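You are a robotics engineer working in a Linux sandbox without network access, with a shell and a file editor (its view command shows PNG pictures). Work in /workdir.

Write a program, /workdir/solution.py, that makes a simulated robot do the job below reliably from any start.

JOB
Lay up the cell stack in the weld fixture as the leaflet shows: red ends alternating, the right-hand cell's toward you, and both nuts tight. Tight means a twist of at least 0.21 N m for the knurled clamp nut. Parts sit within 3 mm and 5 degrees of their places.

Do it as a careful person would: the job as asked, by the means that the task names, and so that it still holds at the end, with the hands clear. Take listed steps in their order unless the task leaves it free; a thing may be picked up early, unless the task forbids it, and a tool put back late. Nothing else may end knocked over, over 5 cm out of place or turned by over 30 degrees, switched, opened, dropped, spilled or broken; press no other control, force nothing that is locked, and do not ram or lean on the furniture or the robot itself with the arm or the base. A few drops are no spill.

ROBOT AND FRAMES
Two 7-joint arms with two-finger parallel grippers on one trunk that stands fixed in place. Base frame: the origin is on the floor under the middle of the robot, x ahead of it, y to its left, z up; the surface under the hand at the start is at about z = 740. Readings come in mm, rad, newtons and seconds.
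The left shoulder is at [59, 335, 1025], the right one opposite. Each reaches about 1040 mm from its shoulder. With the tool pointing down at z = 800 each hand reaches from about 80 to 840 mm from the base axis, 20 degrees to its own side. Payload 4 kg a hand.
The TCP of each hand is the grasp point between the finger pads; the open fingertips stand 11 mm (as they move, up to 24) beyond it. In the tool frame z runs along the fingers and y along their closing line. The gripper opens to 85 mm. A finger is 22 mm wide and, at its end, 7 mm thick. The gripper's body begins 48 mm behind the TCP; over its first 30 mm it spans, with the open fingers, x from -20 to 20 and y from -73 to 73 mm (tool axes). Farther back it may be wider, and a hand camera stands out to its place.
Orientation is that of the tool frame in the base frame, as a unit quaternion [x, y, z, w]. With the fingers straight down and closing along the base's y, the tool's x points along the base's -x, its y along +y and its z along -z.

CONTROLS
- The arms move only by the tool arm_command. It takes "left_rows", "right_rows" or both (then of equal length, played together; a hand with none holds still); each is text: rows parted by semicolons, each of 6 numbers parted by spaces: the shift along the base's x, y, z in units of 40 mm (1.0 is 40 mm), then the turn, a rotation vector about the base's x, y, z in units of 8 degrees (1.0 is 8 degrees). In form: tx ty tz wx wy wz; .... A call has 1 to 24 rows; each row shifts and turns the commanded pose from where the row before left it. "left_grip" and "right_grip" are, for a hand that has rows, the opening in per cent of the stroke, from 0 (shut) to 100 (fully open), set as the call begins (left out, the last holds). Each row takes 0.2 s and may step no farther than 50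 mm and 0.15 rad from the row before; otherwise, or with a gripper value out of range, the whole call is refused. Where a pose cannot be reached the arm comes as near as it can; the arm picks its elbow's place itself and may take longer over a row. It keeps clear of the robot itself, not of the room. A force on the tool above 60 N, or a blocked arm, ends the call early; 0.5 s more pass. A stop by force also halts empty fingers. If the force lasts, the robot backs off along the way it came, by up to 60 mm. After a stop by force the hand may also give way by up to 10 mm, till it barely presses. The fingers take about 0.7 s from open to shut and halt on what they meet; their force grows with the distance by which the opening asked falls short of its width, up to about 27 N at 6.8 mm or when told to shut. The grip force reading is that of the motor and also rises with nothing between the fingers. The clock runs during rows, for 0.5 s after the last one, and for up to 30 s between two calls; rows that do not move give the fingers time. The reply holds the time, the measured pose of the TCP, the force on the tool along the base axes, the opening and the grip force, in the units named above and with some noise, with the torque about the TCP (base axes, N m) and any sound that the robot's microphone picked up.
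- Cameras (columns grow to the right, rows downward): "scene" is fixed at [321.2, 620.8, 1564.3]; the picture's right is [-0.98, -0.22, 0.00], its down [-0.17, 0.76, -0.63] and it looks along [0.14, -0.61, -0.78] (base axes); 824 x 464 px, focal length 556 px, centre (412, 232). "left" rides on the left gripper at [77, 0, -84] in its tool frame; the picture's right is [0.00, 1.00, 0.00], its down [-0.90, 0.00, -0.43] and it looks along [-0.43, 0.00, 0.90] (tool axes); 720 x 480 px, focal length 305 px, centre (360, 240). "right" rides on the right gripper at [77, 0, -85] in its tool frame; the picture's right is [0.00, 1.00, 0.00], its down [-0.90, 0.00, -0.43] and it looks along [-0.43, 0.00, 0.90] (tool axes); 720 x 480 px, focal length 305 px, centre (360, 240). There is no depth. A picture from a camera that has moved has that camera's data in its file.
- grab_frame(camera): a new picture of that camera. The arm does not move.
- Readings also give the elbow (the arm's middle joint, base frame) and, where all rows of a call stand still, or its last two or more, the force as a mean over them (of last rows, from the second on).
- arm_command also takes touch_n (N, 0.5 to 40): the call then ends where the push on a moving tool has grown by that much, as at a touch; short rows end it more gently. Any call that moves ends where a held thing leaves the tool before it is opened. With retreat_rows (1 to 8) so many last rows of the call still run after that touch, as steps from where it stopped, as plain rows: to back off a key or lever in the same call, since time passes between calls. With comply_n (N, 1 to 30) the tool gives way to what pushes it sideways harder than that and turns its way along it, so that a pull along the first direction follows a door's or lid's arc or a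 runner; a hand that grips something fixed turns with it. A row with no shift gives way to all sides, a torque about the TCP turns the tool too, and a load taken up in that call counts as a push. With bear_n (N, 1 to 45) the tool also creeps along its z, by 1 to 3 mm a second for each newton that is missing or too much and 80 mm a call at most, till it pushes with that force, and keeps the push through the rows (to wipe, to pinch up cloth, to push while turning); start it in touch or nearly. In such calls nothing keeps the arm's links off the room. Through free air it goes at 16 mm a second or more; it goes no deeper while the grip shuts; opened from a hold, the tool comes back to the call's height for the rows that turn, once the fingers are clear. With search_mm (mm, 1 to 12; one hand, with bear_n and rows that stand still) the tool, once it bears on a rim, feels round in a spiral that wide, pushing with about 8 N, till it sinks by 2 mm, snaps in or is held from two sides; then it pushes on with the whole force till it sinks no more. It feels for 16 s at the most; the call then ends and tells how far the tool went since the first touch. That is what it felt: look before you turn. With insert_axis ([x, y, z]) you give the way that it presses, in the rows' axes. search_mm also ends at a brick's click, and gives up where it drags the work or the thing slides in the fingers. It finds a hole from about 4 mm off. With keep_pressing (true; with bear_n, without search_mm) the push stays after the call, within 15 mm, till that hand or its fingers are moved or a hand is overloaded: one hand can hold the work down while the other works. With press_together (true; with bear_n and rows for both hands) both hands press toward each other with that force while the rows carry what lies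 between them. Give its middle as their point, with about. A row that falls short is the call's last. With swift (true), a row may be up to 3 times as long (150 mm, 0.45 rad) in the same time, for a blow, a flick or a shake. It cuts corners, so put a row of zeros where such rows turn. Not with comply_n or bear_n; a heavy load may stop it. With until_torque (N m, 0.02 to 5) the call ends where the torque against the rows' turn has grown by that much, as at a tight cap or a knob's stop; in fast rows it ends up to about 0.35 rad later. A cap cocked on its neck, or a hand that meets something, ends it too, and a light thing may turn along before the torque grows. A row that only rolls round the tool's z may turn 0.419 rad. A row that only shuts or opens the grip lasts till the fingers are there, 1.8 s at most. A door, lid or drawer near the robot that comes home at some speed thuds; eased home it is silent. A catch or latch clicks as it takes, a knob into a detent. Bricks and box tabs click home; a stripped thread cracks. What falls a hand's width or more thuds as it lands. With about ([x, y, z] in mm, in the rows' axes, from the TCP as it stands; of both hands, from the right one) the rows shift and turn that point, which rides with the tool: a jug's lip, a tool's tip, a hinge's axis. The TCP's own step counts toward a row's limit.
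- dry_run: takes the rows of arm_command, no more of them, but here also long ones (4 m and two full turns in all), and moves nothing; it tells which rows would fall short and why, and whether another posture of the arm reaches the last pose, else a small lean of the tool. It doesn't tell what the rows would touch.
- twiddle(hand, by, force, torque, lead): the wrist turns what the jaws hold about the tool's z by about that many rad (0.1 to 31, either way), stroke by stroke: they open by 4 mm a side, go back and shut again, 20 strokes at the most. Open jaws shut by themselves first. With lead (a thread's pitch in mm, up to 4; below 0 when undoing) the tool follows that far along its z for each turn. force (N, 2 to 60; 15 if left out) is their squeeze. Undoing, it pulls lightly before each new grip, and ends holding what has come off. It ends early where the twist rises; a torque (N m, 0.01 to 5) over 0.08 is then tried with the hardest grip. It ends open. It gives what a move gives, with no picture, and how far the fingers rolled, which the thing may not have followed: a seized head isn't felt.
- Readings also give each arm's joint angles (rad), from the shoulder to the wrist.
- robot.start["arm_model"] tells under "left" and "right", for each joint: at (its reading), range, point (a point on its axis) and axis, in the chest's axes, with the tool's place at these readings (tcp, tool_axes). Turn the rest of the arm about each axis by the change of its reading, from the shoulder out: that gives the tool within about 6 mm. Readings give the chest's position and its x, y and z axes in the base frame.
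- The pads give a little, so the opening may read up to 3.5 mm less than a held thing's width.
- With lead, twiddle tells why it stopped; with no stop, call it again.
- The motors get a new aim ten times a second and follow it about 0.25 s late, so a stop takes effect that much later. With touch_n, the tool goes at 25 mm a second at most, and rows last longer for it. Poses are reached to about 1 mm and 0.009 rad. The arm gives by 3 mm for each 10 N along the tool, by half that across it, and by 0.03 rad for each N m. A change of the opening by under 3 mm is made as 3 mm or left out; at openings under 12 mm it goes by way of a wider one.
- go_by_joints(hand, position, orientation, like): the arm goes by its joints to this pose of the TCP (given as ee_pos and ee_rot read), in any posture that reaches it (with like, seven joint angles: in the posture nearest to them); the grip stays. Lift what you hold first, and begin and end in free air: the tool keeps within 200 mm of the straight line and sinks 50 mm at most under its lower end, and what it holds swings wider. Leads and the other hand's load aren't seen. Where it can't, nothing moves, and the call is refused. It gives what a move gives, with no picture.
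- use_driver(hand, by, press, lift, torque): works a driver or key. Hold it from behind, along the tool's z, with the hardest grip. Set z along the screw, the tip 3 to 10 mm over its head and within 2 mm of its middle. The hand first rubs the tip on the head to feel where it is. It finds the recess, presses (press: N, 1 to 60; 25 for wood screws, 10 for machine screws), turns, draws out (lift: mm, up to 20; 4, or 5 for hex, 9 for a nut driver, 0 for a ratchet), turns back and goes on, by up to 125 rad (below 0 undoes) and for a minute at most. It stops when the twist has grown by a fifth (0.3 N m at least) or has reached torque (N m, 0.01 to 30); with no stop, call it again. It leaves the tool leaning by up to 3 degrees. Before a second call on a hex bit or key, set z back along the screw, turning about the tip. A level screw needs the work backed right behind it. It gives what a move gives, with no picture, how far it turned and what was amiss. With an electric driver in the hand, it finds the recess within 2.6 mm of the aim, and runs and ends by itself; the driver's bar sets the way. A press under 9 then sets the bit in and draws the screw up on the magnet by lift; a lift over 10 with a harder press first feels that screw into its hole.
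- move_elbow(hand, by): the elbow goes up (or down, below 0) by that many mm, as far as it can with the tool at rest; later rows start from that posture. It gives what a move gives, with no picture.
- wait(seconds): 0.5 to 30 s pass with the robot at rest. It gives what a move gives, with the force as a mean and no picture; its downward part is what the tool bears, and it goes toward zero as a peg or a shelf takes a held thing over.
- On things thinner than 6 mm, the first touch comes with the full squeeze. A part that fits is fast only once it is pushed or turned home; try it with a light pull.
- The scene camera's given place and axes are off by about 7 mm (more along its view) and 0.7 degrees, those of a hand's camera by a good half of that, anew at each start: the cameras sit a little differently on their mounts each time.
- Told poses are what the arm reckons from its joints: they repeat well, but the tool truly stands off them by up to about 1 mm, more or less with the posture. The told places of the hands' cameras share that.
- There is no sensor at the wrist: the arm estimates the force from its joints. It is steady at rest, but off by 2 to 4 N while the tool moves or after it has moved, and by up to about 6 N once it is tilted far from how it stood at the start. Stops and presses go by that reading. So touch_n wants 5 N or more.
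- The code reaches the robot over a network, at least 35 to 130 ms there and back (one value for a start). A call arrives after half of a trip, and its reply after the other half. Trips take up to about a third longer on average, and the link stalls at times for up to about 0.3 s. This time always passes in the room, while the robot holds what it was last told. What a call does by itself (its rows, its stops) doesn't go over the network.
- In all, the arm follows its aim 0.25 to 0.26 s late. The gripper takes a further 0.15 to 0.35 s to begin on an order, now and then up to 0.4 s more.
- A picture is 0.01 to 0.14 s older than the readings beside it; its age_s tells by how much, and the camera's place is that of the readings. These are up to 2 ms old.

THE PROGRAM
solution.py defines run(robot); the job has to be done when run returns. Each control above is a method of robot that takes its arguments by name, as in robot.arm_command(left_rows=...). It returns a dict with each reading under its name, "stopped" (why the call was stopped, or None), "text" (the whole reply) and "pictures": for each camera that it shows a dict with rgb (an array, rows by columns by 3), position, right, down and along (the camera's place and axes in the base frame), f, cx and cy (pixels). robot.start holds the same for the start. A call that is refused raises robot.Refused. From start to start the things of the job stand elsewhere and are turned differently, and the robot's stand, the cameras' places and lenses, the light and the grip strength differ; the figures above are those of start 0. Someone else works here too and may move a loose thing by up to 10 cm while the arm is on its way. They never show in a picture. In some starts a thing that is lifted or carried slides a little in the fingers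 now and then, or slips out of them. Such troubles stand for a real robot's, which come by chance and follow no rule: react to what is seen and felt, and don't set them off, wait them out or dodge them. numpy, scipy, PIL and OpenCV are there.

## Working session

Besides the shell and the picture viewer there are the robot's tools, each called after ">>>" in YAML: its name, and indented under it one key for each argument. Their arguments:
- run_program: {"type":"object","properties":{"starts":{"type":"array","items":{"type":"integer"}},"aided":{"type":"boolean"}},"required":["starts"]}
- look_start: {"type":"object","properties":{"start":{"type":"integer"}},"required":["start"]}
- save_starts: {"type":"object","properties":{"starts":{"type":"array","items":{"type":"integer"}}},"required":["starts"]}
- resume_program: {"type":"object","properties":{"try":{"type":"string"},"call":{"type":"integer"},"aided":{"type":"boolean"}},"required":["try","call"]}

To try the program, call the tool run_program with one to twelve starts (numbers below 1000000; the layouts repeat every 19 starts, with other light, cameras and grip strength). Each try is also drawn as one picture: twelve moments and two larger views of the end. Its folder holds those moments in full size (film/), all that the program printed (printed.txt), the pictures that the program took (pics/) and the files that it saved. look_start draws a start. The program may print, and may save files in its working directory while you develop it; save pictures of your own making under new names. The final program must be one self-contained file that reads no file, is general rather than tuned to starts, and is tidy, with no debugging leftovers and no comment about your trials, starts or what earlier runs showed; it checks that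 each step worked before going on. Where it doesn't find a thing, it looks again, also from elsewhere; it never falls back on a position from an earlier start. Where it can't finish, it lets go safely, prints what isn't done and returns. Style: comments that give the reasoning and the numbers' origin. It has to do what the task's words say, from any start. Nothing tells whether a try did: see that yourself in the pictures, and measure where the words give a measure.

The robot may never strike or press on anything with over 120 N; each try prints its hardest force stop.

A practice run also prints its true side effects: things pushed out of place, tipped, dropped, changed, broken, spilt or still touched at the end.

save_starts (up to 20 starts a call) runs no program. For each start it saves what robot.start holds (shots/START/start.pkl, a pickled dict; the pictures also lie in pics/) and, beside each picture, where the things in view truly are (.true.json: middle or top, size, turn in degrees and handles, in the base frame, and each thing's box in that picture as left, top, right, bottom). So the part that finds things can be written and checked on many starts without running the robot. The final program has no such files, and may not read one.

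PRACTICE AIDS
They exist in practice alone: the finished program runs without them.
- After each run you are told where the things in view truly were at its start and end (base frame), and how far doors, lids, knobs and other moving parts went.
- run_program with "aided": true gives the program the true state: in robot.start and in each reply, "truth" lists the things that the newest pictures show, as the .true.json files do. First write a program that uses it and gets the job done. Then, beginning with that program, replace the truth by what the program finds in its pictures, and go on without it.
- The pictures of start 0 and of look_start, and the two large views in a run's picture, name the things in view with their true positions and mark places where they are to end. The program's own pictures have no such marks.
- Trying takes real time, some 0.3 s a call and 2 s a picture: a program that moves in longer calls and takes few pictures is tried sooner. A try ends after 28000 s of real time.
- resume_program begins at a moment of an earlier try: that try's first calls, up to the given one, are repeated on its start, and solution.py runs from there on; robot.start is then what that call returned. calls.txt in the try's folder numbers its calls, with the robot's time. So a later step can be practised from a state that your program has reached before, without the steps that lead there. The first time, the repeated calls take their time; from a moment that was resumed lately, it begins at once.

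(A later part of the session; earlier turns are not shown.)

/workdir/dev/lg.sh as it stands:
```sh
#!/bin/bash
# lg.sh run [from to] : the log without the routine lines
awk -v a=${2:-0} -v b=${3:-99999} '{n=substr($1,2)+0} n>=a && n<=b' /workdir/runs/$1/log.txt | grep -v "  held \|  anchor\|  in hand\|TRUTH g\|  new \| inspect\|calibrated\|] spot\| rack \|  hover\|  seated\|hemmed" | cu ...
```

```bash
cd /workdir/dev; W=200 ./lg.sh 023_start17 | head -100
```

```text
[38 101s] middle separator   right cost 0.4 place side [ 0  0 80  0  0  0] w 3 depth 22.0 lean 18 (493.30 -426.23 745.32 | 0.62 -0.16 -0.03) -> (448.39 -164.78 754.00 | 0.00 0.00 -0.10)
[46 113s]   gripped 2.7 39.9 [-0.4  0.7  2.5] (-0.32 0.66 -0.04 | 0.20 -0.04 0.08)
[49 117s] INJECT drop separator 9 11
[52 122s] TROUBLE the separator slipped out of the fingers
[61 153s]   sighting separator [ 483.53 -165.48  740.  ] 0.53 (449.58 -93.91 778.36 | 84.67 -16.99 17.29) TRUTH (array([-1.38,  0.26,  0.09]), 95, -180.0)
[63 175s] middle separator RESCUE RELAY left cost 6.9 lift side [-32   2  40 -90   0   0] w 80 depth 1.5 lean 0 (449.58 -93.91 778.36 | 84.67 -16.99 17.29) -> (428.06 28.28 953.42 | 45.00 -20.00 0.00)
[68 185s]   way False (0.54 0.05 -0.23 | -0.11 -0.17 0.20) [0.3 0.7 0.4]
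[70 189s]   gripped 80.0 45.0 [-1.4 -0.2 -1.1] (0.48 0.15 5.24 | -0.03 0.07 0.18)
[73 192s]   TRUTH lifted off [-1.05  0.34  1.67] tilt 94 mine 85.0
[73 192s]   meeting (428.06 28.28 953.42 | 44.98 -20.05 0.05) place side [32  0 80  0  0  0] w 3 depth 18.0 lean 0 [386.     5.43 973.99 -45.76 -15.65  -8.35] [ 437.31  -32.56 1021.59   45.76  -15.65 
[80 202s]   offered 0.57 (0.16 1.57 -0.39 | 0.61 0.70 0.51) TRUTH (array([-1.21, -1.14,  0.55]), 131, 110.0)
[82 203s]   offered 0.6 (0.39 1.64 -0.55 | 0.56 0.41 0.42) TRUTH (array([-1.25, -1.32,  0.59]), 131, 110.0)
[85 208s]   gripped 2.7 39.7 [-0.1 -2.5  3. ] (-0.40 -0.86 0.24 | -0.24 0.17 -0.20)
[101 229s]   fed False short 0 (0.25 -0.16 -1.97 | 0.09 0.33 -0.01) [ 1.6 -1.6  4.9]
[109 237s] left separator   right cost 1.3 place side [ 0  0 80  0  0  0] w 3 depth 22.0 lean 18 (493.44 -465.02 744.92 | -1.96 -0.36 -0.16) -> (448.44 -134.45 754.00 | 0.00 0.00 -0.10)
[117 250s]   gripped 2.7 39.9 [ 0.3 -0.1  2.9] (0.63 -0.13 0.03 | 0.21 0.01 0.08)
[130 267s]   fed False short 0 (0.55 -0.16 -1.02 | -0.14 -0.18 -0.11) [ 1.7 -0.5  5.2]
[138 275s] right separator   right cost 1.4 place side [ 0  0 80  0  0  0] w 3 depth 22.0 lean 24 (493.30 -384.69 745.14 | -1.76 -0.09 -0.07) -> (448.34 -195.11 754.00 | 0.00 0.00 -0.10)
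[146 288s]   gripped 2.7 39.7 [ 1.2 -1.2  1.9] (-0.96 -0.34 0.16 | 0.03 -0.05 0.15)
[159 304s]   fed True short 0 (1.06 -0.06 -1.21 | 0.03 -0.31 0.27) [0.3 0.  3.4]
[167 312s] left plate   right cost 3.0 place side [ 0  0 84  0  0  0] w 8 depth 11.5 lean 18 (493.21 -504.91 743.87 | -0.04 0.14 -0.08) -> (448.50 -101.38 754.00 | 0.00 0.00 -0.10)
[175 325s]   gripped 8.0 45.2 [ 0.4 -1.1  3.1] (-0.00 0.01 0.06 | 0.03 -0.14 -0.01)
[178 329s] INJECT drop pressure plate 3 16
[180 331s]    !! arm_command None ['heard: thud']
[181 332s] TROUBLE the pressure plate slipped out of the fingers
[190 355s]   FORGET pressure plate (493.51 -345.41 745.14 | -0.54 -0.03 -0.00) 0.23186570423177202 1.0010083804471177
[190 355s]   sighting pressure plate [ 489.45 -346.66  740.  ] 0.23 (491.00 -344.15 758.70 | 2.64 -0.16 -179.87) TRUTH (array([  0.89,  -0.78, -12.4 ]), 4, -90.0)
[199 407s]   sighting pressure plate [ 491.11 -342.22  740.  ] 0.27 (493.25 -345.32 748.38 | -3.57 0.46 -0.35) TRUTH (array([-1.6 , -0.28, -2.05]), 4, -90.0)
[208 459s]   FORGET pressure plate (493.25 -345.32 748.38 | -3.57 0.46 -0.35) 0.18469147281039464 1.0010083804471177
[208 459s]   sighting pressure plate [ 493.49 -345.01  740.  ] 0.37 (490.52 -386.66 771.26 | -33.02 0.05 0.01) TRUTH (array([-0.54, -0.09,  0.73]), 34, -90.0)
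[217 511s]   sighting pressure plate [ 493.6  -342.72  740.  ] 0.11 (699.31 -447.09 825.35 | -0.45 45.27 9.90) TRUTH [([492.0, -343.0, 788.0], 4, -90.0), ([490.0, -364.0, 807.0], 34, -90.0)]
[250 623s]   sighting pressure plate [522. -84. 740.] 0.11 (731.78 -45.44 778.91 | 64.77 2.59 -90.18) TRUTH [([492.0, -343.0, 788.0], 4, -90.0), ([490.0, -364.0, 807.0], 34, -90.0)]
[260 676s]   sighting pressure plate [ 346. -172.  740.] 0.11 (571.50 -150.61 831.88 | -72.34 38.86 25.80) TRUTH [([492.0, -343.0, 788.0], 4, -90.0), ([490.0, -364.0, 807.0], 34, -90.0)]
[269 724s]   sighting pressure plate [ 654. -184.  740.] 0.3 (660.04 -106.83 742.64 | 45.17 -0.48 89.10) TRUTH [([492.0, -343.0, 788.0], 4, -90.0), ([490.0, -364.0, 807.0], 34, -90.0)]
[278 776s]   sighting pressure plate [ 689.64 -107.54  740.  ] 0.21 (661.51 -51.28 742.43 | 31.30 -0.25 89.09) TRUTH [([492.0, -343.0, 788.0], 4, -90.0), ([490.0, -364.0, 807.0], 34, -90.0)]
[309 884s]   sighting pressure plate [ 510. -220.  740.] 0.14 (445.43 -345.86 746.68 | 4.37 -0.77 -179.89) TRUTH [([492.0, -343.0, 788.0], 4, -90.0), ([490.0, -364.0, 807.0], 34, -90.0)]
[319 937s]   sighting pressure plate [418. 200. 740.] 0.11 (566.08 32.04 873.36 | -84.53 0.58 -101.74) TRUTH [([492.0, -343.0, 788.0], 4, -90.0), ([490.0, -364.0, 807.0], 34, -90.0)]
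[328 979s]   sighting pressure plate [ 518. -100.  740.] 0.16 (660.33 -185.31 744.77 | -2.13 -0.27 89.22) TRUTH [([492.0, -343.0, 788.0], 4, -90.0), ([490.0, -364.0, 807.0], 34, -90.0)]
[338 1033s]   sighting pressure plate [ 658.78 -185.49  740.  ] 0.31 (657.63 -198.20 742.92 | -60.30 -0.36 -91.06) TRUTH [([492.0, -343.0, 788.0], 4, -90.0), ([490.0, -364.0, 807.0], 34, -90.0)]
[339 1033s] left plate RESCUE  right cost 1.7 place side [32  0 84  0  0  0] w 8 depth 18.0 lean 0 (490.52 -386.66 771.26 | -33.02 0.05 0.01) -> (448.50 -101.38 754.00 | 0.00 0.00 -0.10)
[344 1072s]   way False (-0.19 -0.48 -0.36 | -0.05 0.16 -0.15) [1.4 1.2 2.5]
[345 1077s]   gripped 17.2 45.3 [0.9 1.3 3. ] (-0.09 -0.36 -0.91 | -0.27 0.08 -0.01)
[347 1080s] TROUBLE the fingers did not shut on the pressure plate as they should
[357 1103s]   sighting pressure plate [ 490.55 -363.9   740.  ] 0.21 (491.17 -346.19 758.49 | -3.83 0.03 -0.22) TRUTH (array([  0.8 ,   0.41, -12.15]), 4, -90.0)
[366 1155s]   sighting pressure plate [ 491.2  -343.41  740.  ] 0.35 (490.80 -387.41 771.55 | 34.00 -0.36 -179.96) TRUTH (array([-1.  ,  0.07,  1.83]), 35, -90.0)
[367 1155s] left plate RESCUE  right cost 3.8 place side [ 0  0 84  0  0  0] w 8 depth 11.5 lean 18 (490.80 -387.41 771.55 | 34.00 -0.36 -179.96) -> (448.50 -101.38 754.00 | 0.00 0.00 179.90)
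[373 1198s]   way False (0.02 0.24 -0.54 | 0.13 0.16 -0.43) [0.3 1.7 3.5]
[374 1200s]   gripped 8.0 45.1 [2.5 1.2 7.2] (-0.19 2.17 -2.15 | -0.04 0.07 -0.07)
[377 1203s]   TRUTH lifted off [0.68 0.45 0.75] tilt 36 mine 34.0
[388 1218s]   fed True short 0 (0.30 -0.09 -1.34 | 0.05 -0.12 -0.09) [ 0.1 -0.7  2.2]
[395 1226s] TROUBLE the pressure plate could not be taken as it lay
[403 1265s]   sighting pressure plate [ 693.89 -198.74  740.  ] 0.09 (735.71 -251.49 818.31 | 8.62 -43.62 70.26) TRUTH [([492.0, -345.0, 788.0], 0, -90.0), ([447.0, -102.0, 796.0], 0, -90.0)]
[429 1360s] right plate   right cost 3.6 place side [  0   0  84   0   0 180] w 8 depth 11.5 lean 18 (493.43 -345.57 745.22 | -0.37 0.26 0.27) -> (448.28 -228.18 754.00 | 0.00 0.00 -0.10)
[437 1374s]   gripped 8.0 45.1 [-0.8 -1.   2.8] (0.43 -0.50 -0.39 | 0.20 -0.00 -0.27)
[448 1388s]   fed False short 0 (-0.59 -0.45 -0.71 | -0.20 0.13 -0.01) [ 1.1 -1.4  2.5]
[477 1424s] cell 3 from the right   right cost 1.6 place side [  0   0  91   0   0 180] w 26 depth 14.0 lean 12 (483.66 19.04 745.24 | 0.46 -0.12 -0.01) -> (448.42 -149.62 754.00 | 0.00 0.00 179.90)
[486 1441s]   gripped 26.5 44.7 [ 1.3 -0.3  4.6] (-0.10 -0.05 -0.03 | -0.20 0.18 0.05)
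[488 1443s] INJECT drop cell 3 7
[490 1446s]    !! arm_command None ['heard: thud']
[491 1448s] TROUBLE the cell slipped out of the fingers
[501 1472s] cell 3 from the right   left cost 1.6 place side [  0   0  91   0   0 180] w 26 depth 14.0 lean 12 (475.78 18.44 745.48 | 0.06 0.00 -0.18) -> (448.42 -149.62 754.00 | 0.00 0.00 179.90)
[509 1486s]   gripped 26.5 44.7 [ 0.8 -1.1 -0.6] (0.09 -0.08 -0.66 | 0.10 0.05 0.27)
[522 1507s]   fed False short 3 (0.54 0.14 2.28 | 0.14 -0.04 0.12) [-1.2  2.2 -8.3]
[531 1520s] cell 1 from the right   right cost 1.6 place side [  0   0  91   0   0 180] w 26 depth 14.0 lean 12 (483.06 76.32 745.43 | -0.05 0.00 0.00) -> (448.31 -210.28 754.00 | 0.00 0.00 179.90)
[539 1534s]   gripped 26.5 44.5 [0.9 0.3 3.8] (-0.42 -0.33 0.43 | 0.03 -0.13 0.14)
[551 1554s]   fed False short 7 (0.55 0.82 7.06 | 0.11 -0.03 -0.36) [ 0.4  1.8 -5.3]
[559 1562s] cell 2 from the right   right cost 0.4 place side [ 0  0 91  0  0  0] w 26 depth 14.0 lean 12 (482.65 134.27 745.28 | -0.03 0.12 0.03) -> (448.36 -179.95 754.00 | 0.00 0.00 -0.10)
[567 1574s]   gripped 26.5 44.3 [1.6 1.2 2. ] (-0.21 -0.29 0.01 | -0.05 -0.18 -0.18)
[582 1592s]   fed False short 15 (0.71 -0.09 14.14 | -0.29 -0.36 -0.02) [ 1.7  1.2 -5.1]
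[591 1604s] cell 4 from the right   left cost 0.6 place side [ 0  0 91  0  0  0] w 26 depth 14.0 lean 12 (427.10 279.19 739.47 | 0.38 0.08 26.16) -> (448.47 -119.29 754.00 | 0.00 0.00 -0.10)
[599 1615s]   gripped 26.5 45.4 [-1.6  1.3  1. ] (-1.02 0.31 -0.16 | -0.28 -0.05 0.12)
[610 1632s]   fed False short 14 (0.41 0.07 13.79 | 0.20 -0.27 -0.03) [-0.2  0.7 -8.6]
[637 1678s] real time 2051 cpu 678
```

```bash
cd /workdir/dev; W=220 ./lg.sh 023_start9 | head -24; echo ......; W=220 ./lg.sh 023_start15 | head -24
```

```text
[38 99s] middle separator   right cost 0.3 place side [ 0  0 80  0  0  0] w 3 depth 22.0 lean 18 (642.30 -234.87 744.99 | -1.93 -0.17 -0.07) -> (597.61 -14.58 754.00 | 0.00 0.00 -0.14)
[46 111s]   gripped 2.9 27.5 [ 0.6 -0.8 -0.8] (0.73 0.30 -0.56 | 0.11 -0.54 -0.01)
[49 115s] INJECT drop separator 4 10
[51 117s]    !! arm_command None ['heard: thud']
[52 118s] TROUBLE the separator slipped out of the fingers
[61 148s]   sighting separator [634.06 -55.61 740.  ] 0.56 (652.51 -51.62 753.86 | 56.00 -0.06 -66.26) TRUTH (array([-0.15, -0.05,  0.77]), 57, -156.0)
[62 148s] left plate   right cost 3.0 place side [ 0  0 84  0  0  0] w 8 depth 11.5 lean 18 (642.49 -195.21 744.96 | -0.47 -0.16 -0.11) -> (597.76 48.82 754.00 | 0.00 0.00 -0.14)
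[70 179s]   gripped 8.0 32.4 [ 1.4 -1.4 -0.3] (0.11 -0.83 0.36 | -0.05 0.28 -0.11)
[73 182s] INJECT drop pressure plate 7 11
[76 187s] TROUBLE the pressure plate slipped out of the fingers
[85 215s]   sighting pressure plate [632.79  49.02 740.  ] 0.36 (617.71 34.11 779.34 | 31.01 18.76 -167.99) TRUTH (array([-0.98,  0.24,  0.78]), 36, -89.0)
[86 215s] left plate RESCUE  right cost 1.8 place side [ 32   0  84   0   0 180] w 8 depth 18.0 lean 0 (617.71 34.11 779.34 | 31.01 18.76 -167.99) -> (597.76 48.82 754.00 | 0.00 0.00 179.86)
[91 253s]   way False (-0.53 -0.34 0.00 | 0.20 -0.19 -0.10) [ 1.3 -1.7  0.4]
[92 254s]   gripped 8.0 31.8 [ 1.2 -1.4  0.4] (-0.45 -0.25 -0.08 | 0.21 -0.30 -0.07)
[95 257s]   TRUTH lifted off [-0.22 -0.84  0.97] tilt 35 mine 35.3
[104 270s]   fed False short 0 (-0.55 -0.30 -1.56 | -0.32 -0.17 -0.02) [ 0.7 -1.4  2.9]
[112 278s] SHOVE separator right 20.6 0 [ 665.06 -162.16  784.73   18.3     8.08  -66.18] [ 646.08 -119.16  784.73   18.3     8.08  -66.18]
[116 300s]   shoved None [ 646.08 -119.16  784.73   18.3     8.08  -66.18] [  3.2 -11.7   0.7]
[118 304s] TROUBLE the separator could not be taken as it lay
[127 324s]   sighting separator [603.17 -21.95 740.  ] 0.54 (644.24 -28.73 754.04 | 56.56 0.07 -67.58) TRUTH (array([-0.4 , -0.51, -0.08]), 57, -158.0)
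[127 324s] TROUBLE the separator could not be taken as it lay
[136 371s]   sighting separator [613.4  -41.49 740.  ] 0.54 (644.41 -28.78 753.85 | -56.59 -0.01 112.41) TRUTH (array([-0.54, -0.49,  0.13]), 57, -158.0)
[136 371s] TROUBLE the separator could not be taken as it lay
[145 419s]   sighting separator [613.54 -41.51 740.  ] 0.53 (644.29 -28.76 753.96 | -56.66 -0.06 112.34) TRUTH (array([-0.39, -0.51,  0.06]), 57, -158.0)
......
[38 96s] middle separator   right cost 0.3 place side [ 0  0 80  0  0  0] w 3 depth 22.0 lean 18 (491.83 -266.75 744.13 | -1.92 -0.08 -0.23) -> (447.11 33.93 754.00 | 0.00 0.00 -0.15)
[46 107s]   gripped 2.9 38.2 [-1.7 -0.5  0.4] (0.82 -0.35 0.06 | -0.19 -0.13 -0.07)
[49 111s] INJECT drop separator 11 13
[51 115s]    !! arm_command None ['heard: thud']
[52 116s] TROUBLE the separator slipped out of the fingers
[61 146s]   sighting separator [482.49  33.44 740.  ] 0.53 (438.46 94.14 753.84 | -55.52 0.04 -115.57) TRUTH (array([-0.2 ,  1.11,  0.52]), 124, 155.0)
[63 171s] right plate   left cost 3.0 place side [ 0  0 84  0  0  0] w 8 depth 11.5 lean 18 (492.10 -146.69 744.82 | -0.41 0.05 -0.14) -> (446.94 -29.47 754.00 | 0.00 0.00 -0.15)
[71 184s]   gripped 7.9 43.7 [-0.9 -0.6 -0.2] (-0.17 0.66 -0.48 | -0.08 -0.01 -0.09)
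[74 187s] INJECT drop pressure plate 1 7
[76 190s]    !! arm_command None ['heard: thud']
[77 191s] TROUBLE the pressure plate slipped out of the fingers
[86 219s]   sighting pressure plate [485.29 -65.04 740.  ] 0.42 (499.76 -118.26 742.41 | 36.72 -1.00 -175.97) TRUTH (array([0.41, 1.31, 1.13]), 37, -85.0)
[88 253s] right plate RESCUE  right cost 4.0 place side [  0   0  84   0   0 180] w 8 depth 11.5 lean 18 (499.76 -118.26 742.41 | 36.72 -1.00 -175.97) -> (446.94 -29.47 754.00 | 0.00 0.00 179.85)
[93 262s]   way False (-0.53 -0.09 -0.06 | -0.21 -0.01 0.21) [-3.3 -1.6  1.1]
[94 263s]   gripped 7.9 43.5 [-3.2 -1.6  1.2] (-0.70 -0.14 -0.24 | -0.21 -0.01 0.21)
[97 266s]   TRUTH lifted off [0.32 0.73 1.61] tilt 37 mine 36.7
[106 279s]   fed False short 0 (-0.40 -0.17 -0.69 | 0.09 -0.02 -0.08) [-2.6 -1.8  4.3]
[113 287s] TROUBLE the separator could not be taken as it lay
[122 324s]   sighting separator [468.2   79.89 740.  ] 0.53 (438.55 94.41 753.65 | -55.50 -0.06 -115.60) TRUTH (array([-0.28,  0.81,  0.69]), 124, 155.0)
[122 324s] TROUBLE the separator could not be taken as it lay
[131 374s]   sighting separator [468.28  80.19 740.  ] 0.53 (438.38 94.28 753.74 | 55.51 0.20 64.48) TRUTH (array([-0.17,  0.85,  0.61]), 124, 155.0)
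[131 374s] TROUBLE the separator could not be taken as it lay
[140 426s]   sighting separator [468.17  80.15 740.  ] 0.53 (438.46 94.37 753.83 | -55.59 -0.08 -115.49) TRUTH (array([-0.26,  0.81,  0.57]), 124, 155.0)
[140 426s] TROUBLE the separator could not be taken as it lay
```

```bash
cd /workdir/dev; W=220 ./lg.sh 023_start16 | grep -v "  fed \|  gripped" | head -50; echo ......; W=220 ./lg.sh 023_start0 560 | head -30
```

```text
[38 98s] middle separator   right cost 0.3 place side [ 0  0 80  0  0  0] w 3 depth 22.0 lean 18 (592.90 -284.61 744.70 | -1.58 -0.09 0.26) -> (547.40 -64.84 754.00 | 0.00 0.00 0.19)
[49 113s] INJECT drop separator 0 10
[51 116s] TROUBLE the separator slipped out of the fingers
[60 144s]   sighting separator [ 589.91 -215.48  740.  ] 0.52 (594.87 -210.72 739.13 | -37.81 0.06 9.89) TRUTH (array([0.31, 0.56, 1.27]), 38, -80.0)
[61 144s] middle separator RESCUE  right cost 1.4 place side [  0   0  80   0   0 180] w 3 depth 22.0 lean 12 (594.87 -210.72 739.13 | -37.81 0.06 9.89) -> (547.40 -64.84 754.00 | 0.00 0.00 0.19)
[67 175s]   way False (0.16 0.77 -0.30 | 0.16 -0.23 0.22) [ 0.1  0.1 -0.6]
[71 180s]   TRUTH lifted off [0.41 0.05 0.78] tilt 38 mine 37.8
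[90 202s] left separator   right cost 1.7 place side [  0   0  80   0   0 180] w 3 depth 22.0 lean 18 (593.01 -324.58 744.65 | 2.03 0.11 0.18) -> (547.29 -34.51 754.00 | 0.00 0.00 0.19)
[119 239s] right separator   right cost 1.6 place side [  0   0  80   0   0 180] w 3 depth 22.0 lean 18 (592.88 -365.33 744.44 | -2.02 -0.06 0.02) -> (547.50 -95.17 754.00 | 0.00 0.00 0.19)
[148 275s] left plate   right cost 3.0 place side [ 0  0 84  0  0  0] w 8 depth 11.5 lean 18 (593.14 -245.24 744.63 | -0.34 -0.09 0.28) -> (547.18 -1.44 754.00 | 0.00 0.00 0.19)
[160 296s] INJECT drop pressure plate 1 11
[162 298s]    !! arm_command None ['heard: thud']
[163 299s] TROUBLE the pressure plate slipped out of the fingers
[172 321s]   sighting pressure plate [ 589.57 -149.94  740.  ] 0.41 (590.78 -163.69 758.00 | 73.23 2.25 7.65) TRUTH (array([-0.57,  0.25,  0.97]), 74, -90.0)
[173 321s] left plate RESCUE RELAY right cost 13.6 lift side [  0  14  45   0 111 142] w 83 depth 26.6 lean 20 (590.78 -163.69 758.00 | 73.23 2.25 7.65) -> (528.58 -25.95 949.27 | 42.18 6.61 -163.92)
[179 364s]   way False (0.43 0.17 -0.31 | 0.20 0.21 0.09) [-1.2  0.8 -0.4]
[180 365s]   way False (-0.03 -0.26 -0.61 | 0.20 0.21 0.09) [ 0.9 -0.2 -1.5]
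[181 369s]   way False (0.98 1.51 -0.33 | -0.01 0.34 0.03) [ 1.1 -1.7 -0.7]
[186 375s]   TRUTH lifted off [ 0.05 -0.66  0.64] tilt 74 mine 73.7
[186 375s]   meeting (528.59 -25.94 949.26 | 42.15 6.78 -164.10) place side [-32   0  84   0   0   0] w 8 depth 18.0 lean 0 [515.2   -1.44 980.87  39.11 -16.87  11.85] [ 535.1    38.52 1019.09  -39.11  -16.87  193.29]
[195 393s]   offered 0.44 (-0.29 -0.37 -0.02 | -1.21 1.14 0.18) TRUTH (array([-0.38, -0.13,  0.65]), 43, 100.0)
[197 395s]   offered 0.37 (-0.42 1.10 0.01 | -0.40 1.35 0.34) TRUTH (array([-0.45,  0.5 ,  0.03]), 43, 100.0)
[222 437s] right plate   right cost 3.6 place side [  0   0  84   0   0 180] w 8 depth 11.5 lean 18 (593.06 -405.12 744.24 | -0.25 0.16 0.09) -> (547.61 -128.24 754.00 | 0.00 0.00 0.19)
[275 511s] cell 3 from the right   right cost 1.6 place side [ 0  0 91  0  0  0] w 26 depth 14.0 lean 12 (582.44 118.96 745.40 | 0.61 -0.04 0.08) -> (547.35 -49.67 754.00 | 0.00 0.00 -179.81)
[287 531s] INJECT drop cell 4 31
[289 534s]    !! arm_command None ['heard: thud']
[290 535s] TROUBLE the cell slipped out of the fingers
[299 556s]   FORGET cell (582.25 175.85 745.32 | -0.02 0.08 0.02) 0.23118866271872768 0.22113962297558337
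[299 556s]   sighting cell [572.63  85.88 740.  ] 0.34 (663.19 151.58 770.91 | -94.42 -9.76 -159.04) TRUTH (array([-1.55,  2.87,  1.69]), 86, 0.0)
[308 608s]   sighting cell [678.86 109.   740.  ] 0.33 (694.21 66.10 764.46 | 86.01 -9.74 -159.27) TRUTH (array([ 0.04, -0.61,  1.29]), 86, 0.0)
[310 643s] cell 3 from the right   left cost 1.6 place side [  0   0  91   0   0 180] w 26 depth 14.0 lean 12 (582.74 292.21 745.37 | 0.14 -0.08 -0.05) -> (547.35 -49.67 754.00 | 0.00 0.00 -179.81)
[339 684s] cell 1 from the right   left cost 3.3 place side [  0   0  91   0   0 180] w 26 depth 14.0 lean 12 (582.36 234.52 745.46 | 0.33 0.12 -0.06) -> (547.55 -110.33 754.00 | 0.00 0.00 -179.81)
[370 730s] cell 2 from the right   left cost 1.4 place side [ 0  0 91  0  0  0] w 26 depth 14.0 lean 12 (582.34 175.73 746.64 | -6.60 0.01 0.16) -> (547.45 -80.00 754.00 | 0.00 0.00 0.19)
[399 767s] SHOVE cell left 7.8 45 [676.07  20.89 787.79   0.    -0.    88.32] [682.13 227.8  787.79   0.    -0.    88.32]
[405 796s]   shoved None [682.13 227.8  787.79   0.    -0.    88.32] [ 1.7 -3.2 -0.8]
[407 799s] TROUBLE the cell could not be taken as it lay
[416 819s]   FORGET bridge busbar (678.08 349.50 739.33 | -0.09 -0.17 28.38) 0.39054420763820036 0.5596505382300621
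[416 819s]   sighting cell [684.7  315.65 740.  ] 0.3 (701.22 237.05 765.07 | -90.02 9.43 -2.20) TRUTH (array([-0.04,  0.48,  0.95]), 90, -2.0)
[417 819s] SHOVE cell left 5.0 45 [700.69 218.87 781.79   0.    -0.    87.95] [705.22 345.79 781.79   0.    -0.    87.95]
[422 865s]   shoved None [705.22 345.79 781.79   0.    -0.    87.95] [ 1.9 -2.   0.3]
[424 869s] TROUBLE the cell could not be taken as it lay
[433 889s]   FORGET bridge busbar (677.81 349.39 740.17 | -0.09 0.05 28.40) 0.1197775447710496 0.25656431700027926
[433 889s]   sighting cell [707.5  409.44 740.  ] 0.0 (700.82 355.59 752.34 | -87.15 0.19 -2.31) TRUTH (array([-0.74,  0.01,  0.29]), 88, -92.0)
[466 986s]   sighting cell [682. 372. 740.] 0.0 (700.89 355.33 752.98 | -87.89 0.13 -2.22) TRUTH (array([-0.73,  0.24,  0.28]), 88, -92.0)
[476 1024s]   sighting cell [786. 432. 740.] 0.0 (576.70 332.21 992.18 | -113.39 -26.14 15.36) TRUTH [([547.0, -49.0, 801.0], 0, 90.0), ([547.0, -111.0, 801.0], 0, 90.0), ([547.0, -80.0, 801.0], 0, -90.0), ([702.0, 403.0
[486 1063s]   sighting cell [ 834. -484.  740.] 0.0 (970.83 -740.94 919.45 | -97.62 37.17 40.63) TRUTH [([547.0, -49.0, 801.0], 0, 90.0), ([547.0, -111.0, 801.0], 0, 90.0), ([547.0, -80.0, 801.0], 0, -90.0), ([702.0, 403
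[517 1139s]   sighting cell [754. 388. 740.] 0.0 (700.76 355.99 752.56 | 87.26 0.22 177.94) TRUTH (array([-0.46, -0.41,  0.17]), 88, -92.0)
[526 1177s]   sighting cell [642. 432. 740.] 0.0 (701.11 354.90 752.91 | -88.08 -0.40 -2.22) TRUTH (array([-0.94,  0.66,  0.51]), 88, -92.0)
[536 1218s]   sighting cell [ 842. -376.  740.] 0.03 (975.55 -569.12 854.74 | 165.96 70.63 113.47) TRUTH [([547.0, -49.0, 801.0], 0, 90.0), ([547.0, -111.0, 801.0], 0, 90.0), ([547.0, -80.0, 801.0], 0, -90.0), ([702.0, 4
[536 1218s] TROUBLE no cell was found
......
[581 1225s]   sighting cell [638.  56. 740.] 0.14 (637.96 81.47 863.88 | 166.73 0.07 -85.77) TRUTH [([604.0, 78.0, 853.0], 86, -180.0), ([632.0, 184.0, 793.0], 0, -90.0), ([632.0, 126.0, 793.0], 0, -90.0), ([632.0, 68.0,
[590 1273s]   FORGET black pole lug (502.64 73.52 739.86 | -0.08 0.08 109.60) 0.37144974165477435 0.44553802582171087
[590 1273s]   sighting cell [558. 148. 740.] 0.18 (637.50 81.85 863.81 | 168.48 0.01 -85.82) TRUTH [([604.0, 78.0, 853.0], 86, -180.0), ([632.0, 184.0, 793.0], 0, -90.0), ([632.0, 126.0, 793.0], 0, -90.0), ([632.0, 68.0,
[599 1325s]   FORGET black pole lug (502.32 73.85 740.75 | 0.07 0.06 110.78) 0.43034577575195104 0.21123769983408086
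[599 1325s]   sighting cell [628.44  81.19 740.  ] 0.11 (637.64 81.36 864.42 | -167.38 -0.85 94.88) TRUTH [([604.0, 78.0, 853.0], 86, -180.0), ([632.0, 184.0, 793.0], 0, -90.0), ([632.0, 126.0, 793.0], 0, -90.0), ([632.0
[609 1381s]   sighting cell [ 890. -404.  740.] 0.01 (1071.57 -192.34 825.27 | -66.15 -47.13 114.31) TRUTH [([604.0, 78.0, 853.0], 86, -180.0), ([632.0, 184.0, 793.0], 0, -90.0), ([632.0, 126.0, 793.0], 0, -90.0), ([632.
[611 1395s] cell 3 from the right   left cost 1.6 place side [  0   0  91   0   0 180] w 26 depth 14.0 lean 12 (631.80 184.93 744.57 | 0.13 -0.31 0.06) -> (596.36 -99.51 754.00 | 0.00 0.00 -180.00)
[615 1403s] TROUBLE the left arm fell short of its aim
[616 1403s] cell 3 from the right   left cost 1.6 place side [  0   0  91   0   0 180] w 26 depth 14.0 lean 12 (631.01 184.39 744.75 | -0.09 -0.28 -0.04) -> (596.36 -99.51 754.00 | 0.00 0.00 -180.00)
[621 1408s] TROUBLE the left arm fell short of its aim
[622 1408s] cell 3 from the right   left cost 1.6 place side [  0   0  91   0   0 180] w 26 depth 14.0 lean 12 (631.06 183.86 744.52 | -0.61 -0.46 0.40) -> (596.36 -99.51 754.00 | 0.00 0.00 -180.00)
[627 1413s] TROUBLE the left arm fell short of its aim
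[628 1413s] cell 3 from the right   left cost 1.6 place side [  0   0  91   0   0 180] w 26 depth 14.0 lean 12 (631.12 183.77 744.48 | -0.65 -0.44 0.43) -> (596.36 -99.51 754.00 | 0.00 0.00 -180.00)
[633 1418s] TROUBLE the left arm fell short of its aim
[634 1418s] cell 3 from the right   left cost 1.6 place side [  0   0  91   0   0 180] w 26 depth 14.0 lean 12 (631.09 183.99 744.57 | -0.56 -0.46 0.36) -> (596.36 -99.51 754.00 | 0.00 0.00 -180.00)
[639 1423s] TROUBLE the left arm fell short of its aim
[640 1423s] cell 3 from the right   left cost 1.6 place side [  0   0  91   0   0 180] w 26 depth 14.0 lean 12 (631.29 183.98 744.56 | -0.61 -0.55 0.49) -> (596.36 -99.51 754.00 | 0.00 0.00 -180.00)
[645 1428s] TROUBLE the left arm fell short of its aim
[646 1428s] cell 3 from the right   left cost 1.6 place side [  0   0  91   0   0 180] w 26 depth 14.0 lean 12 (631.11 183.92 744.25 | -0.62 -0.62 0.43) -> (596.36 -99.51 754.00 | 0.00 0.00 -180.00)
[651 1434s] TROUBLE the left arm fell short of its aim
[652 1434s] cell 3 from the right   left cost 1.6 place side [  0   0  91   0   0 180] w 26 depth 14.0 lean 12 (630.25 184.25 744.17 | -0.56 -0.55 0.48) -> (596.36 -99.51 754.00 | 0.00 0.00 -180.00)
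[657 1438s] TROUBLE the left arm fell short of its aim
[658 1438s] cell 3 from the right   left cost 1.6 place side [  0   0  91   0   0 180] w 26 depth 14.0 lean 12 (631.09 184.21 744.47 | -0.54 -0.50 0.44) -> (596.36 -99.51 754.00 | 0.00 0.00 -180.00)
[663 1444s] TROUBLE the left arm fell short of its aim
[664 1444s] cell 3 from the right   left cost 1.6 place side [  0   0  91   0   0 180] w 26 depth 14.0 lean 12 (631.21 183.84 744.34 | -0.55 -0.53 0.46) -> (596.36 -99.51 754.00 | 0.00 0.00 -180.00)
[669 1448s] TROUBLE the left arm fell short of its aim
[670 1448s] cell 3 from the right   left cost 1.6 place side [  0   0  91   0   0 180] w 26 depth 14.0 lean 12 (631.21 183.84 744.37 | -0.60 -0.59 0.41) -> (596.36 -99.51 754.00 | 0.00 0.00 -180.00)
[675 1454s] TROUBLE the left arm fell short of its aim
[676 1454s] cell 3 from the right   left cost 1.6 place side [  0   0  91   0   0 180] w 26 depth 14.0 lean 12 (631.10 183.63 744.29 | -0.58 -0.56 0.30) -> (596.36 -99.51 754.00 | 0.00 0.00 -180.00)
[681 1459s] TROUBLE the left arm fell short of its aim
```

```bash
cd /workdir/dev; cat t43.py t40.py cv.py; sed -n 1,200p p90_dbg.py | head -90
```

```text
# planner coverage on simulated falls
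from t40 import *
from fall import scene
import warnings; warnings.simplefilter('ignore')
RUNS=['022_start%d'%s for s in (0,9,14,15,16,17)]
def setup(n,i):
    job=job_of(RUNS[i%6]); F=job.fixture.pose; st,(kind,A),place=scene(n); T=pickle.load(open(f'/workdir/v/falls{n}.pkl','rb'))[i]
    b=job.bench; b.things=[t for t in b.things if t.kind not in (*SHEETS,CELL)]
    for j,(k,P) in enumerate(st[3:]):
        b.things.append(Thing(k,F@P,j>=n))
        if j<n: job.places[j].move=True
    if kind in SHEETS and T[2,2]<0: T=T@pose((0,0,kind.height),roll=180)
    thing=Thing(kind,F@T)
    b.things=[t for t in b.things if t.kind in (*SHEETS,CELL,FIXTURE,*RACKS,LEAFLET) or gap(solids([(t.kind,t.pose)]),solids([(kind,thing.pose)]))>0]+[thing]
    return job,thing
def draw(job,thing,txt,extra=(),s=1.1):
    F=inv(job.fixture.pose); c=carry(F,thing.middle); c[2]=30; im=np.full((250,330,3),255,np.uint8); V=pose(yaw=20,pitch=-55)[:3,:3]
    V=np.array([[-.25,-.97,0],[-.75,.2,-.63],[.61,-.16,-.78]]); faces=[]
    col={SEPARATOR:(230,200,60),PLATE:(170,170,180),CELL:(40,90,200),FIXTURE:(120,150,170)}
    for k,P,cc in [(t.kind,t.pose,(255,60,60) if t is thing else col.get(t.kind,(90,90,90))) for t in job.bench.things if t.kind is not LEAFLET]+list(extra):
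        for m,ax,h in zip(*solids([(k,F@P)])):
            for i in range(3):
                for sg in(-1,1):
                    nn=ax[i]*sg
                    if nn@V[2]>=0: continue
                    j,l=(i+1)%3,(i+2)%3; nj,nl=int(h[j]/8)+1,int(h[l]/8)+1
                    for a in range(nj):
                        for b in range(nl):
                            q=np.array([m+nn*h[i]+ax[j]*h[j]*(2*(a+u)/nj-1)+ax[l]*h[l]*(2*(b+w)/nl-1) for u,w in((0,0),(1,0),(1,1),(0,1))]); q=(q-c)@V.T
                            if np.abs(q[0,:2]).max()<190: faces.append((q[:,2].mean(),q[:,:2]*s+(165,135),tuple(int(x*(.6+.4*abs(nn@unit((.3,.5,.8))))) for x in cc)))
    for _,q,cc in sorted(faces,key=lambda f:-f[0]): cv2.fillConvexPoly(im,np.round(q).astype(np.int32),cc)
    cv2.putText(im,txt,(3,14),0,.45,(0,0,0),1); return im
def first_move(job,thing):
    p=Planner(job.hands,job.bench,thing); ms=[]
    for place in [q for q in job.places if q.kind is thing.kind and not q.move]:
        ms=p.direct(place)
        if not [m for m in ms if m.cost<AWKWARD]: ms+=p.indirect(place)
        if ms: break
    return p,min(ms,key=lambda m:m.cost,default=None)
if __name__=='__main__':
    res={}
    for n in map(int,sys.argv[1:]):
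        for i in range(40):
            job,thing=setup(n,i); p,m=first_move(job,thing)
            res[n,i]='none' if m is None and not p.picks else 'picks only' if m is None else 'relay' if m.relay else 'direct' if m.place else m.grasp.use
        import collections; print(n,dict(collections.Counter(v for k,v in res.items() if k[0]==n)),flush=True)
        pickle.dump({k:v for k,v in res.items() if k[0]==n},open(f'/workdir/v/cover{n}.pkl','wb'))
# offline planner test on fallen poses
from replay import *
import sys
def job_of(run,snap=None):
    S=pickle.load(open(f'/workdir/runs/{run}/snaps.pkl','rb')); s=S[min(k for k in S if k>=(snap or 0))]
    class R: start=pickle.load(open(f'/workdir/runs/{run}/tape.pkl','rb'))[0][2]
    job=Job(R); restore(job,s); return job
def rest_on_floor(kind,T,z=740): return shifted(T,(z-bounds(solids([(kind,T)]))[0][:,2].min())*Z)
def report(job,thing,tag=''):
    t=time.time(); p=Planner(job.hands,job.bench,thing); place=next(q for q in job.places if q.kind is thing.kind and not q.move); t1=time.time()
    d=p.direct(place); i=p.indirect(place); m=min(d+i,key=lambda m:m.cost,default=None)
    print(tag,thing.kind.name[:9],show(inv(job.fixture.pose)@thing.pose@pose((0,0,thing.kind.height/2))),'picks',len(p.picks),'direct',len(d),'ind',len(i),'t %.1f %.1f'%(t1-t,time.time()-t1),
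          '' if m is None else ('%s %.1f %s %s'%(m.hand.side,m.cost,'relay' if m.relay else 'direct' if m.place else 'stage',gshow(m.grasp))))
    return m
if __name__=='__main__':
    job=job_of('020_start4'); F=job.fixture.pose; rng=np.random.default_rng(1)
    for t in job.bench.things: print(t.kind.name,show(inv(F)@t.pose))
    for kind,rests in ((SEPARATOR,[pose(roll=90)]),(PLATE,[pose(roll=90)]),(CELL,[pose(roll=90)]),(NUT,[pose(roll=90)]),(RED_LUG,[pose(roll=100),pose(pitch=101)]),(BRIDGE,[pose(pitch=90),pose(roll=180),pose(roll=133)])):
        thing=job.bench.loose(kind)[0]; old=thing.pose
        for rest in rests:
          for n in range(4):
            for _ in range(500):
                T=rest_on_floor(kind,F@pose((rng.uniform(-200,50),rng.uniform(-300,300),0),rng.uniform(0,360))@rest@pose((0,0,-kind.height/2)))
                if gap(solids([(kind,T)]),solids(job.bench.others(thing)))>10: break
            thing.pose=T; report(job,thing)
        thing.pose=old
# python3 cv.py run cols scale call... : pictures taken at (or just before) these calls of my log
from replay import *
import sys
run=sys.argv[1]; A,S=all_views(run); ims=[]
for c in map(int,sys.argv[4:]):
    n=max(k for k in A if A[k][4]<=c); v=get_view(A,n); im=np.ascontiguousarray(np.clip(v.image,0,255).astype(np.uint8)[::-1,::-1]); cv2.putText(im,'%d %s'%(A[n][4],A[n][0]),(5,20),0,.7,(255,255,0),2); ims.append(im)
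save('../v/m.png',grid(ims,int(sys.argv[2]),float(sys.argv[3])))


import pickle, sys, time  # dbg
np.set_printoptions(precision=2, suppress=True, linewidth=200)
CALLS = [0, 0.0]
LOG, FITS, NOTES, PICS = [], [], [], [0, None]
def log(*a):
    if LOG: print('[%d %.0fs]' % tuple(CALLS), *a, file=LOG[0], flush=True)
    else: print('[%d %.0fs]' % tuple(CALLS), *a)
_i0, _c0, _s0 = View.__init__, View.correct, settle
def _vinit(s, p, w, e): s.raw = (dict({k: v for k, v in p.items() if k != 'rgb'}, n=p.get('n', PICS[0])), w); s.truth = PICS[1]; _i0(s, p, w, e)
def _vcorr(s, e): s.err = np.array(e); _c0(s, e)
View.__init__, View.correct = _vinit, _vcorr
def settle(views, kind, T, spread, reach, others=(), about=None):
    out = _s0(views, kind, T, spread, reach, others, about); f = sys._getframe(1)
    while f.f_code.co_name in ('best_fit', 'refit', '<listcomp>', '<genexpr>'): f = f.f_back
    if LOG and f.f_code.co_name != 'sightings':
        FITS.append(dict(call=CALLS[0], by=f.f_code.co_name, views=[(*v.raw, v.err) for v in views], kind=kind.name, T=T, out=out[0], score=out[1], others=[(getattr(k, 'name', ''), P) for k, P in others], about=about, spread=spread, reach=reach))
    return out
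def true_near(truth, kind, T):
    c = carry(T, (0, 0, (kind.height if kind is not CELL else 95) / 2))
    some = [t for t in (truth['things'] if isinstance(truth, dict) else truth or []) if kind.name in t['name']]
    t = min(some, key=lambda t: norm(t['centre'] - c), default=None)
    return (t['centre'] - c, t['tilt'], t['yaw']) if t and norm(t['centre'] - c) < 25 else None
def true_all(truth, kind): return [(t['centre'], t['tilt'], t['yaw']) for t in (truth['things'] if isinstance(truth, dict) else truth or []) if kind.name in t['name']]
def note(tag, move, view, **more):
    g, T = move.grasp, move.thing.pose
    NOTES.append(dict(tag=tag, call=CALLS[0], kind=g.kind.name, grasp=gshow(g), frame=g.frame, T=T, view=(*view.raw, view.err), truth=view.truth, **more))
    T = more.get('out', T); t = true_near(view.truth, g.kind, T)
    if t: log('  TRUTH', tag, 'off', (T @ g.frame)[:3, :3].T @ t[0], 'tilt', t[1], 'mine %.1f' % tilt_of(T))
def gshow(g): return '%s side %s w %.0f depth %.1f lean %d' % (g.use, np.round([*g.side[:3, 3], *Rotation.from_matrix(g.side[:3, :3]).as_rotvec(degrees=True)]).astype(int), g.width, g.depth, g.lean)
def show(T): return '(%.2f %.2f %.2f | %.2f %.2f %.2f)' % (*T[:3, 3], *Rotation.from_matrix(T[:3, :3]).as_euler('ZYX', degrees=True)[::-1])
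class Recorder:
    def __init__(self, robot):
        self.robot, self.start, self.tape, self.t0 = robot, robot.start, [], time.time()
        self.tape.append(('start', {}, self.thin(robot.start)))
        if type(robot).__name__ != 'Replay': LOG.append(open('log.txt', 'w'))
    def thin(self, r):
        r = dict(r)
        if r.get('pictures'): r['pictures'] = {c: {k: v for k, v in p.items() if k != 'rgb'} for c, p in r['pictures'].items()}
        return r
    def __getattr__(self, name):
        f = getattr(self.robot, name)
        if name == 'Refused': return f
        def call(**kw):
            try: r = f(**kw)
            except self.robot.Refused as e:
                self.tape.append((name, kw, str(e))); log('REFUSED', name, str(e)[:300]); raise
            self.tape.append((name, kw, self.thin(r))); CALLS[0] += 1; CALLS[1] = r.get('t', CALLS[1])
            if r.get('pictures'): PICS[:] = PICS[0] + 1, r.get('truth')
            extra = [l for l in r['text'].splitlines() if 'sound' in l.lower() or 'heard' in l.lower() or 'microph' in l.lower()]
            if extra or (r.get('stopped') and 'touch_n' not in kw): log('   !!', name, r.get('stopped'), extra)
            return r
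        return call
    def save(self):
        if type(self.robot).__name__ != 'Replay': pickle.dump(self.tape, open('tape.pkl', 'wb')); pickle.dump(FITS, open('fits.pkl', 'wb')); pickle.dump(NOTES, open('notes.pkl', 'wb'))
        log('real time', round(time.time() - self.t0), 'cpu', round(time.process_time()))
def state_of(job):
    things = job.bench.things
    return dict(things=[(t.kind.name, t.pose, t.loose) for t in things], bare=np.packbits(job.bench.bare),
                hands=[(h.errors, h.told_error, h.far_x, h.aim) for h in job.hands], busy=job.hands.index(job.busy),
                places=[things.index(p.move.thing) if p.move else None for p in job.places], call=CALLS[0], lost={k.name: v for k, v in job.bench.lost.items()})
def snapshot(job):
    if type(job.robot.robot).__name__ != 'Replay' and not job.busy.load:
        SNAPS[CALLS[0]] = state_of(job); pickle.dump(SNAPS, open('snaps.pkl', 'wb'))
SNAPS = {}
def restore(job, s):
    kinds = {k.name: k for k in (*PARTS, *RACKS, FIXTURE, LEAFLET)}
    for name, T, loose, *_ in s['things']:
        job.bench.things.append(Thing(kinds[name], T, loose))
    job.bench.bare = np.unpackbits(s['bare'])[:job.bench.bare.size].reshape(job.bench.bare.shape).astype(bool)
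    for h, v in zip(job.hands, s['hands']): h.errors, h.told_error, h.far_x, h.aim = v
    job.busy, job.fixture = job.hands[s['busy']], job.bench.of(FIXTURE)[0]
    for p, i in zip(job.places, s['places']):
        if i is not None:
            t = job.bench.things[i]; h = job.hands[0]; g = min(GRASPS[p.kind], key=lambda g: g.cost + strain(h, t.pose @ g.pose, p.kind))
            p.move = Move(0, h, g, t, shifted(min(p.seats(job.fixture.pose), key=lambda T: norm(turn_of(inv(T) @ t.pose))), p.thread * Z), p)
    for t in [t for t in job.bench.things if t.fallen]: job.bench.forget(t)
    for r, at in zip(RACKS, ((45.6, -260.2, 0), (35.4, 270, 0))):
        if not job.bench.of(r): job.bench.things.append(Thing(r, job.fixture.pose @ pose(at), False))
    job.bench.lost.update({kinds[k]: v if isinstance(v, list) else [v] for k, v in s.get('lost', {}).items() if len(v)})
    job.survey = lambda: None
VERBOSE = False
```

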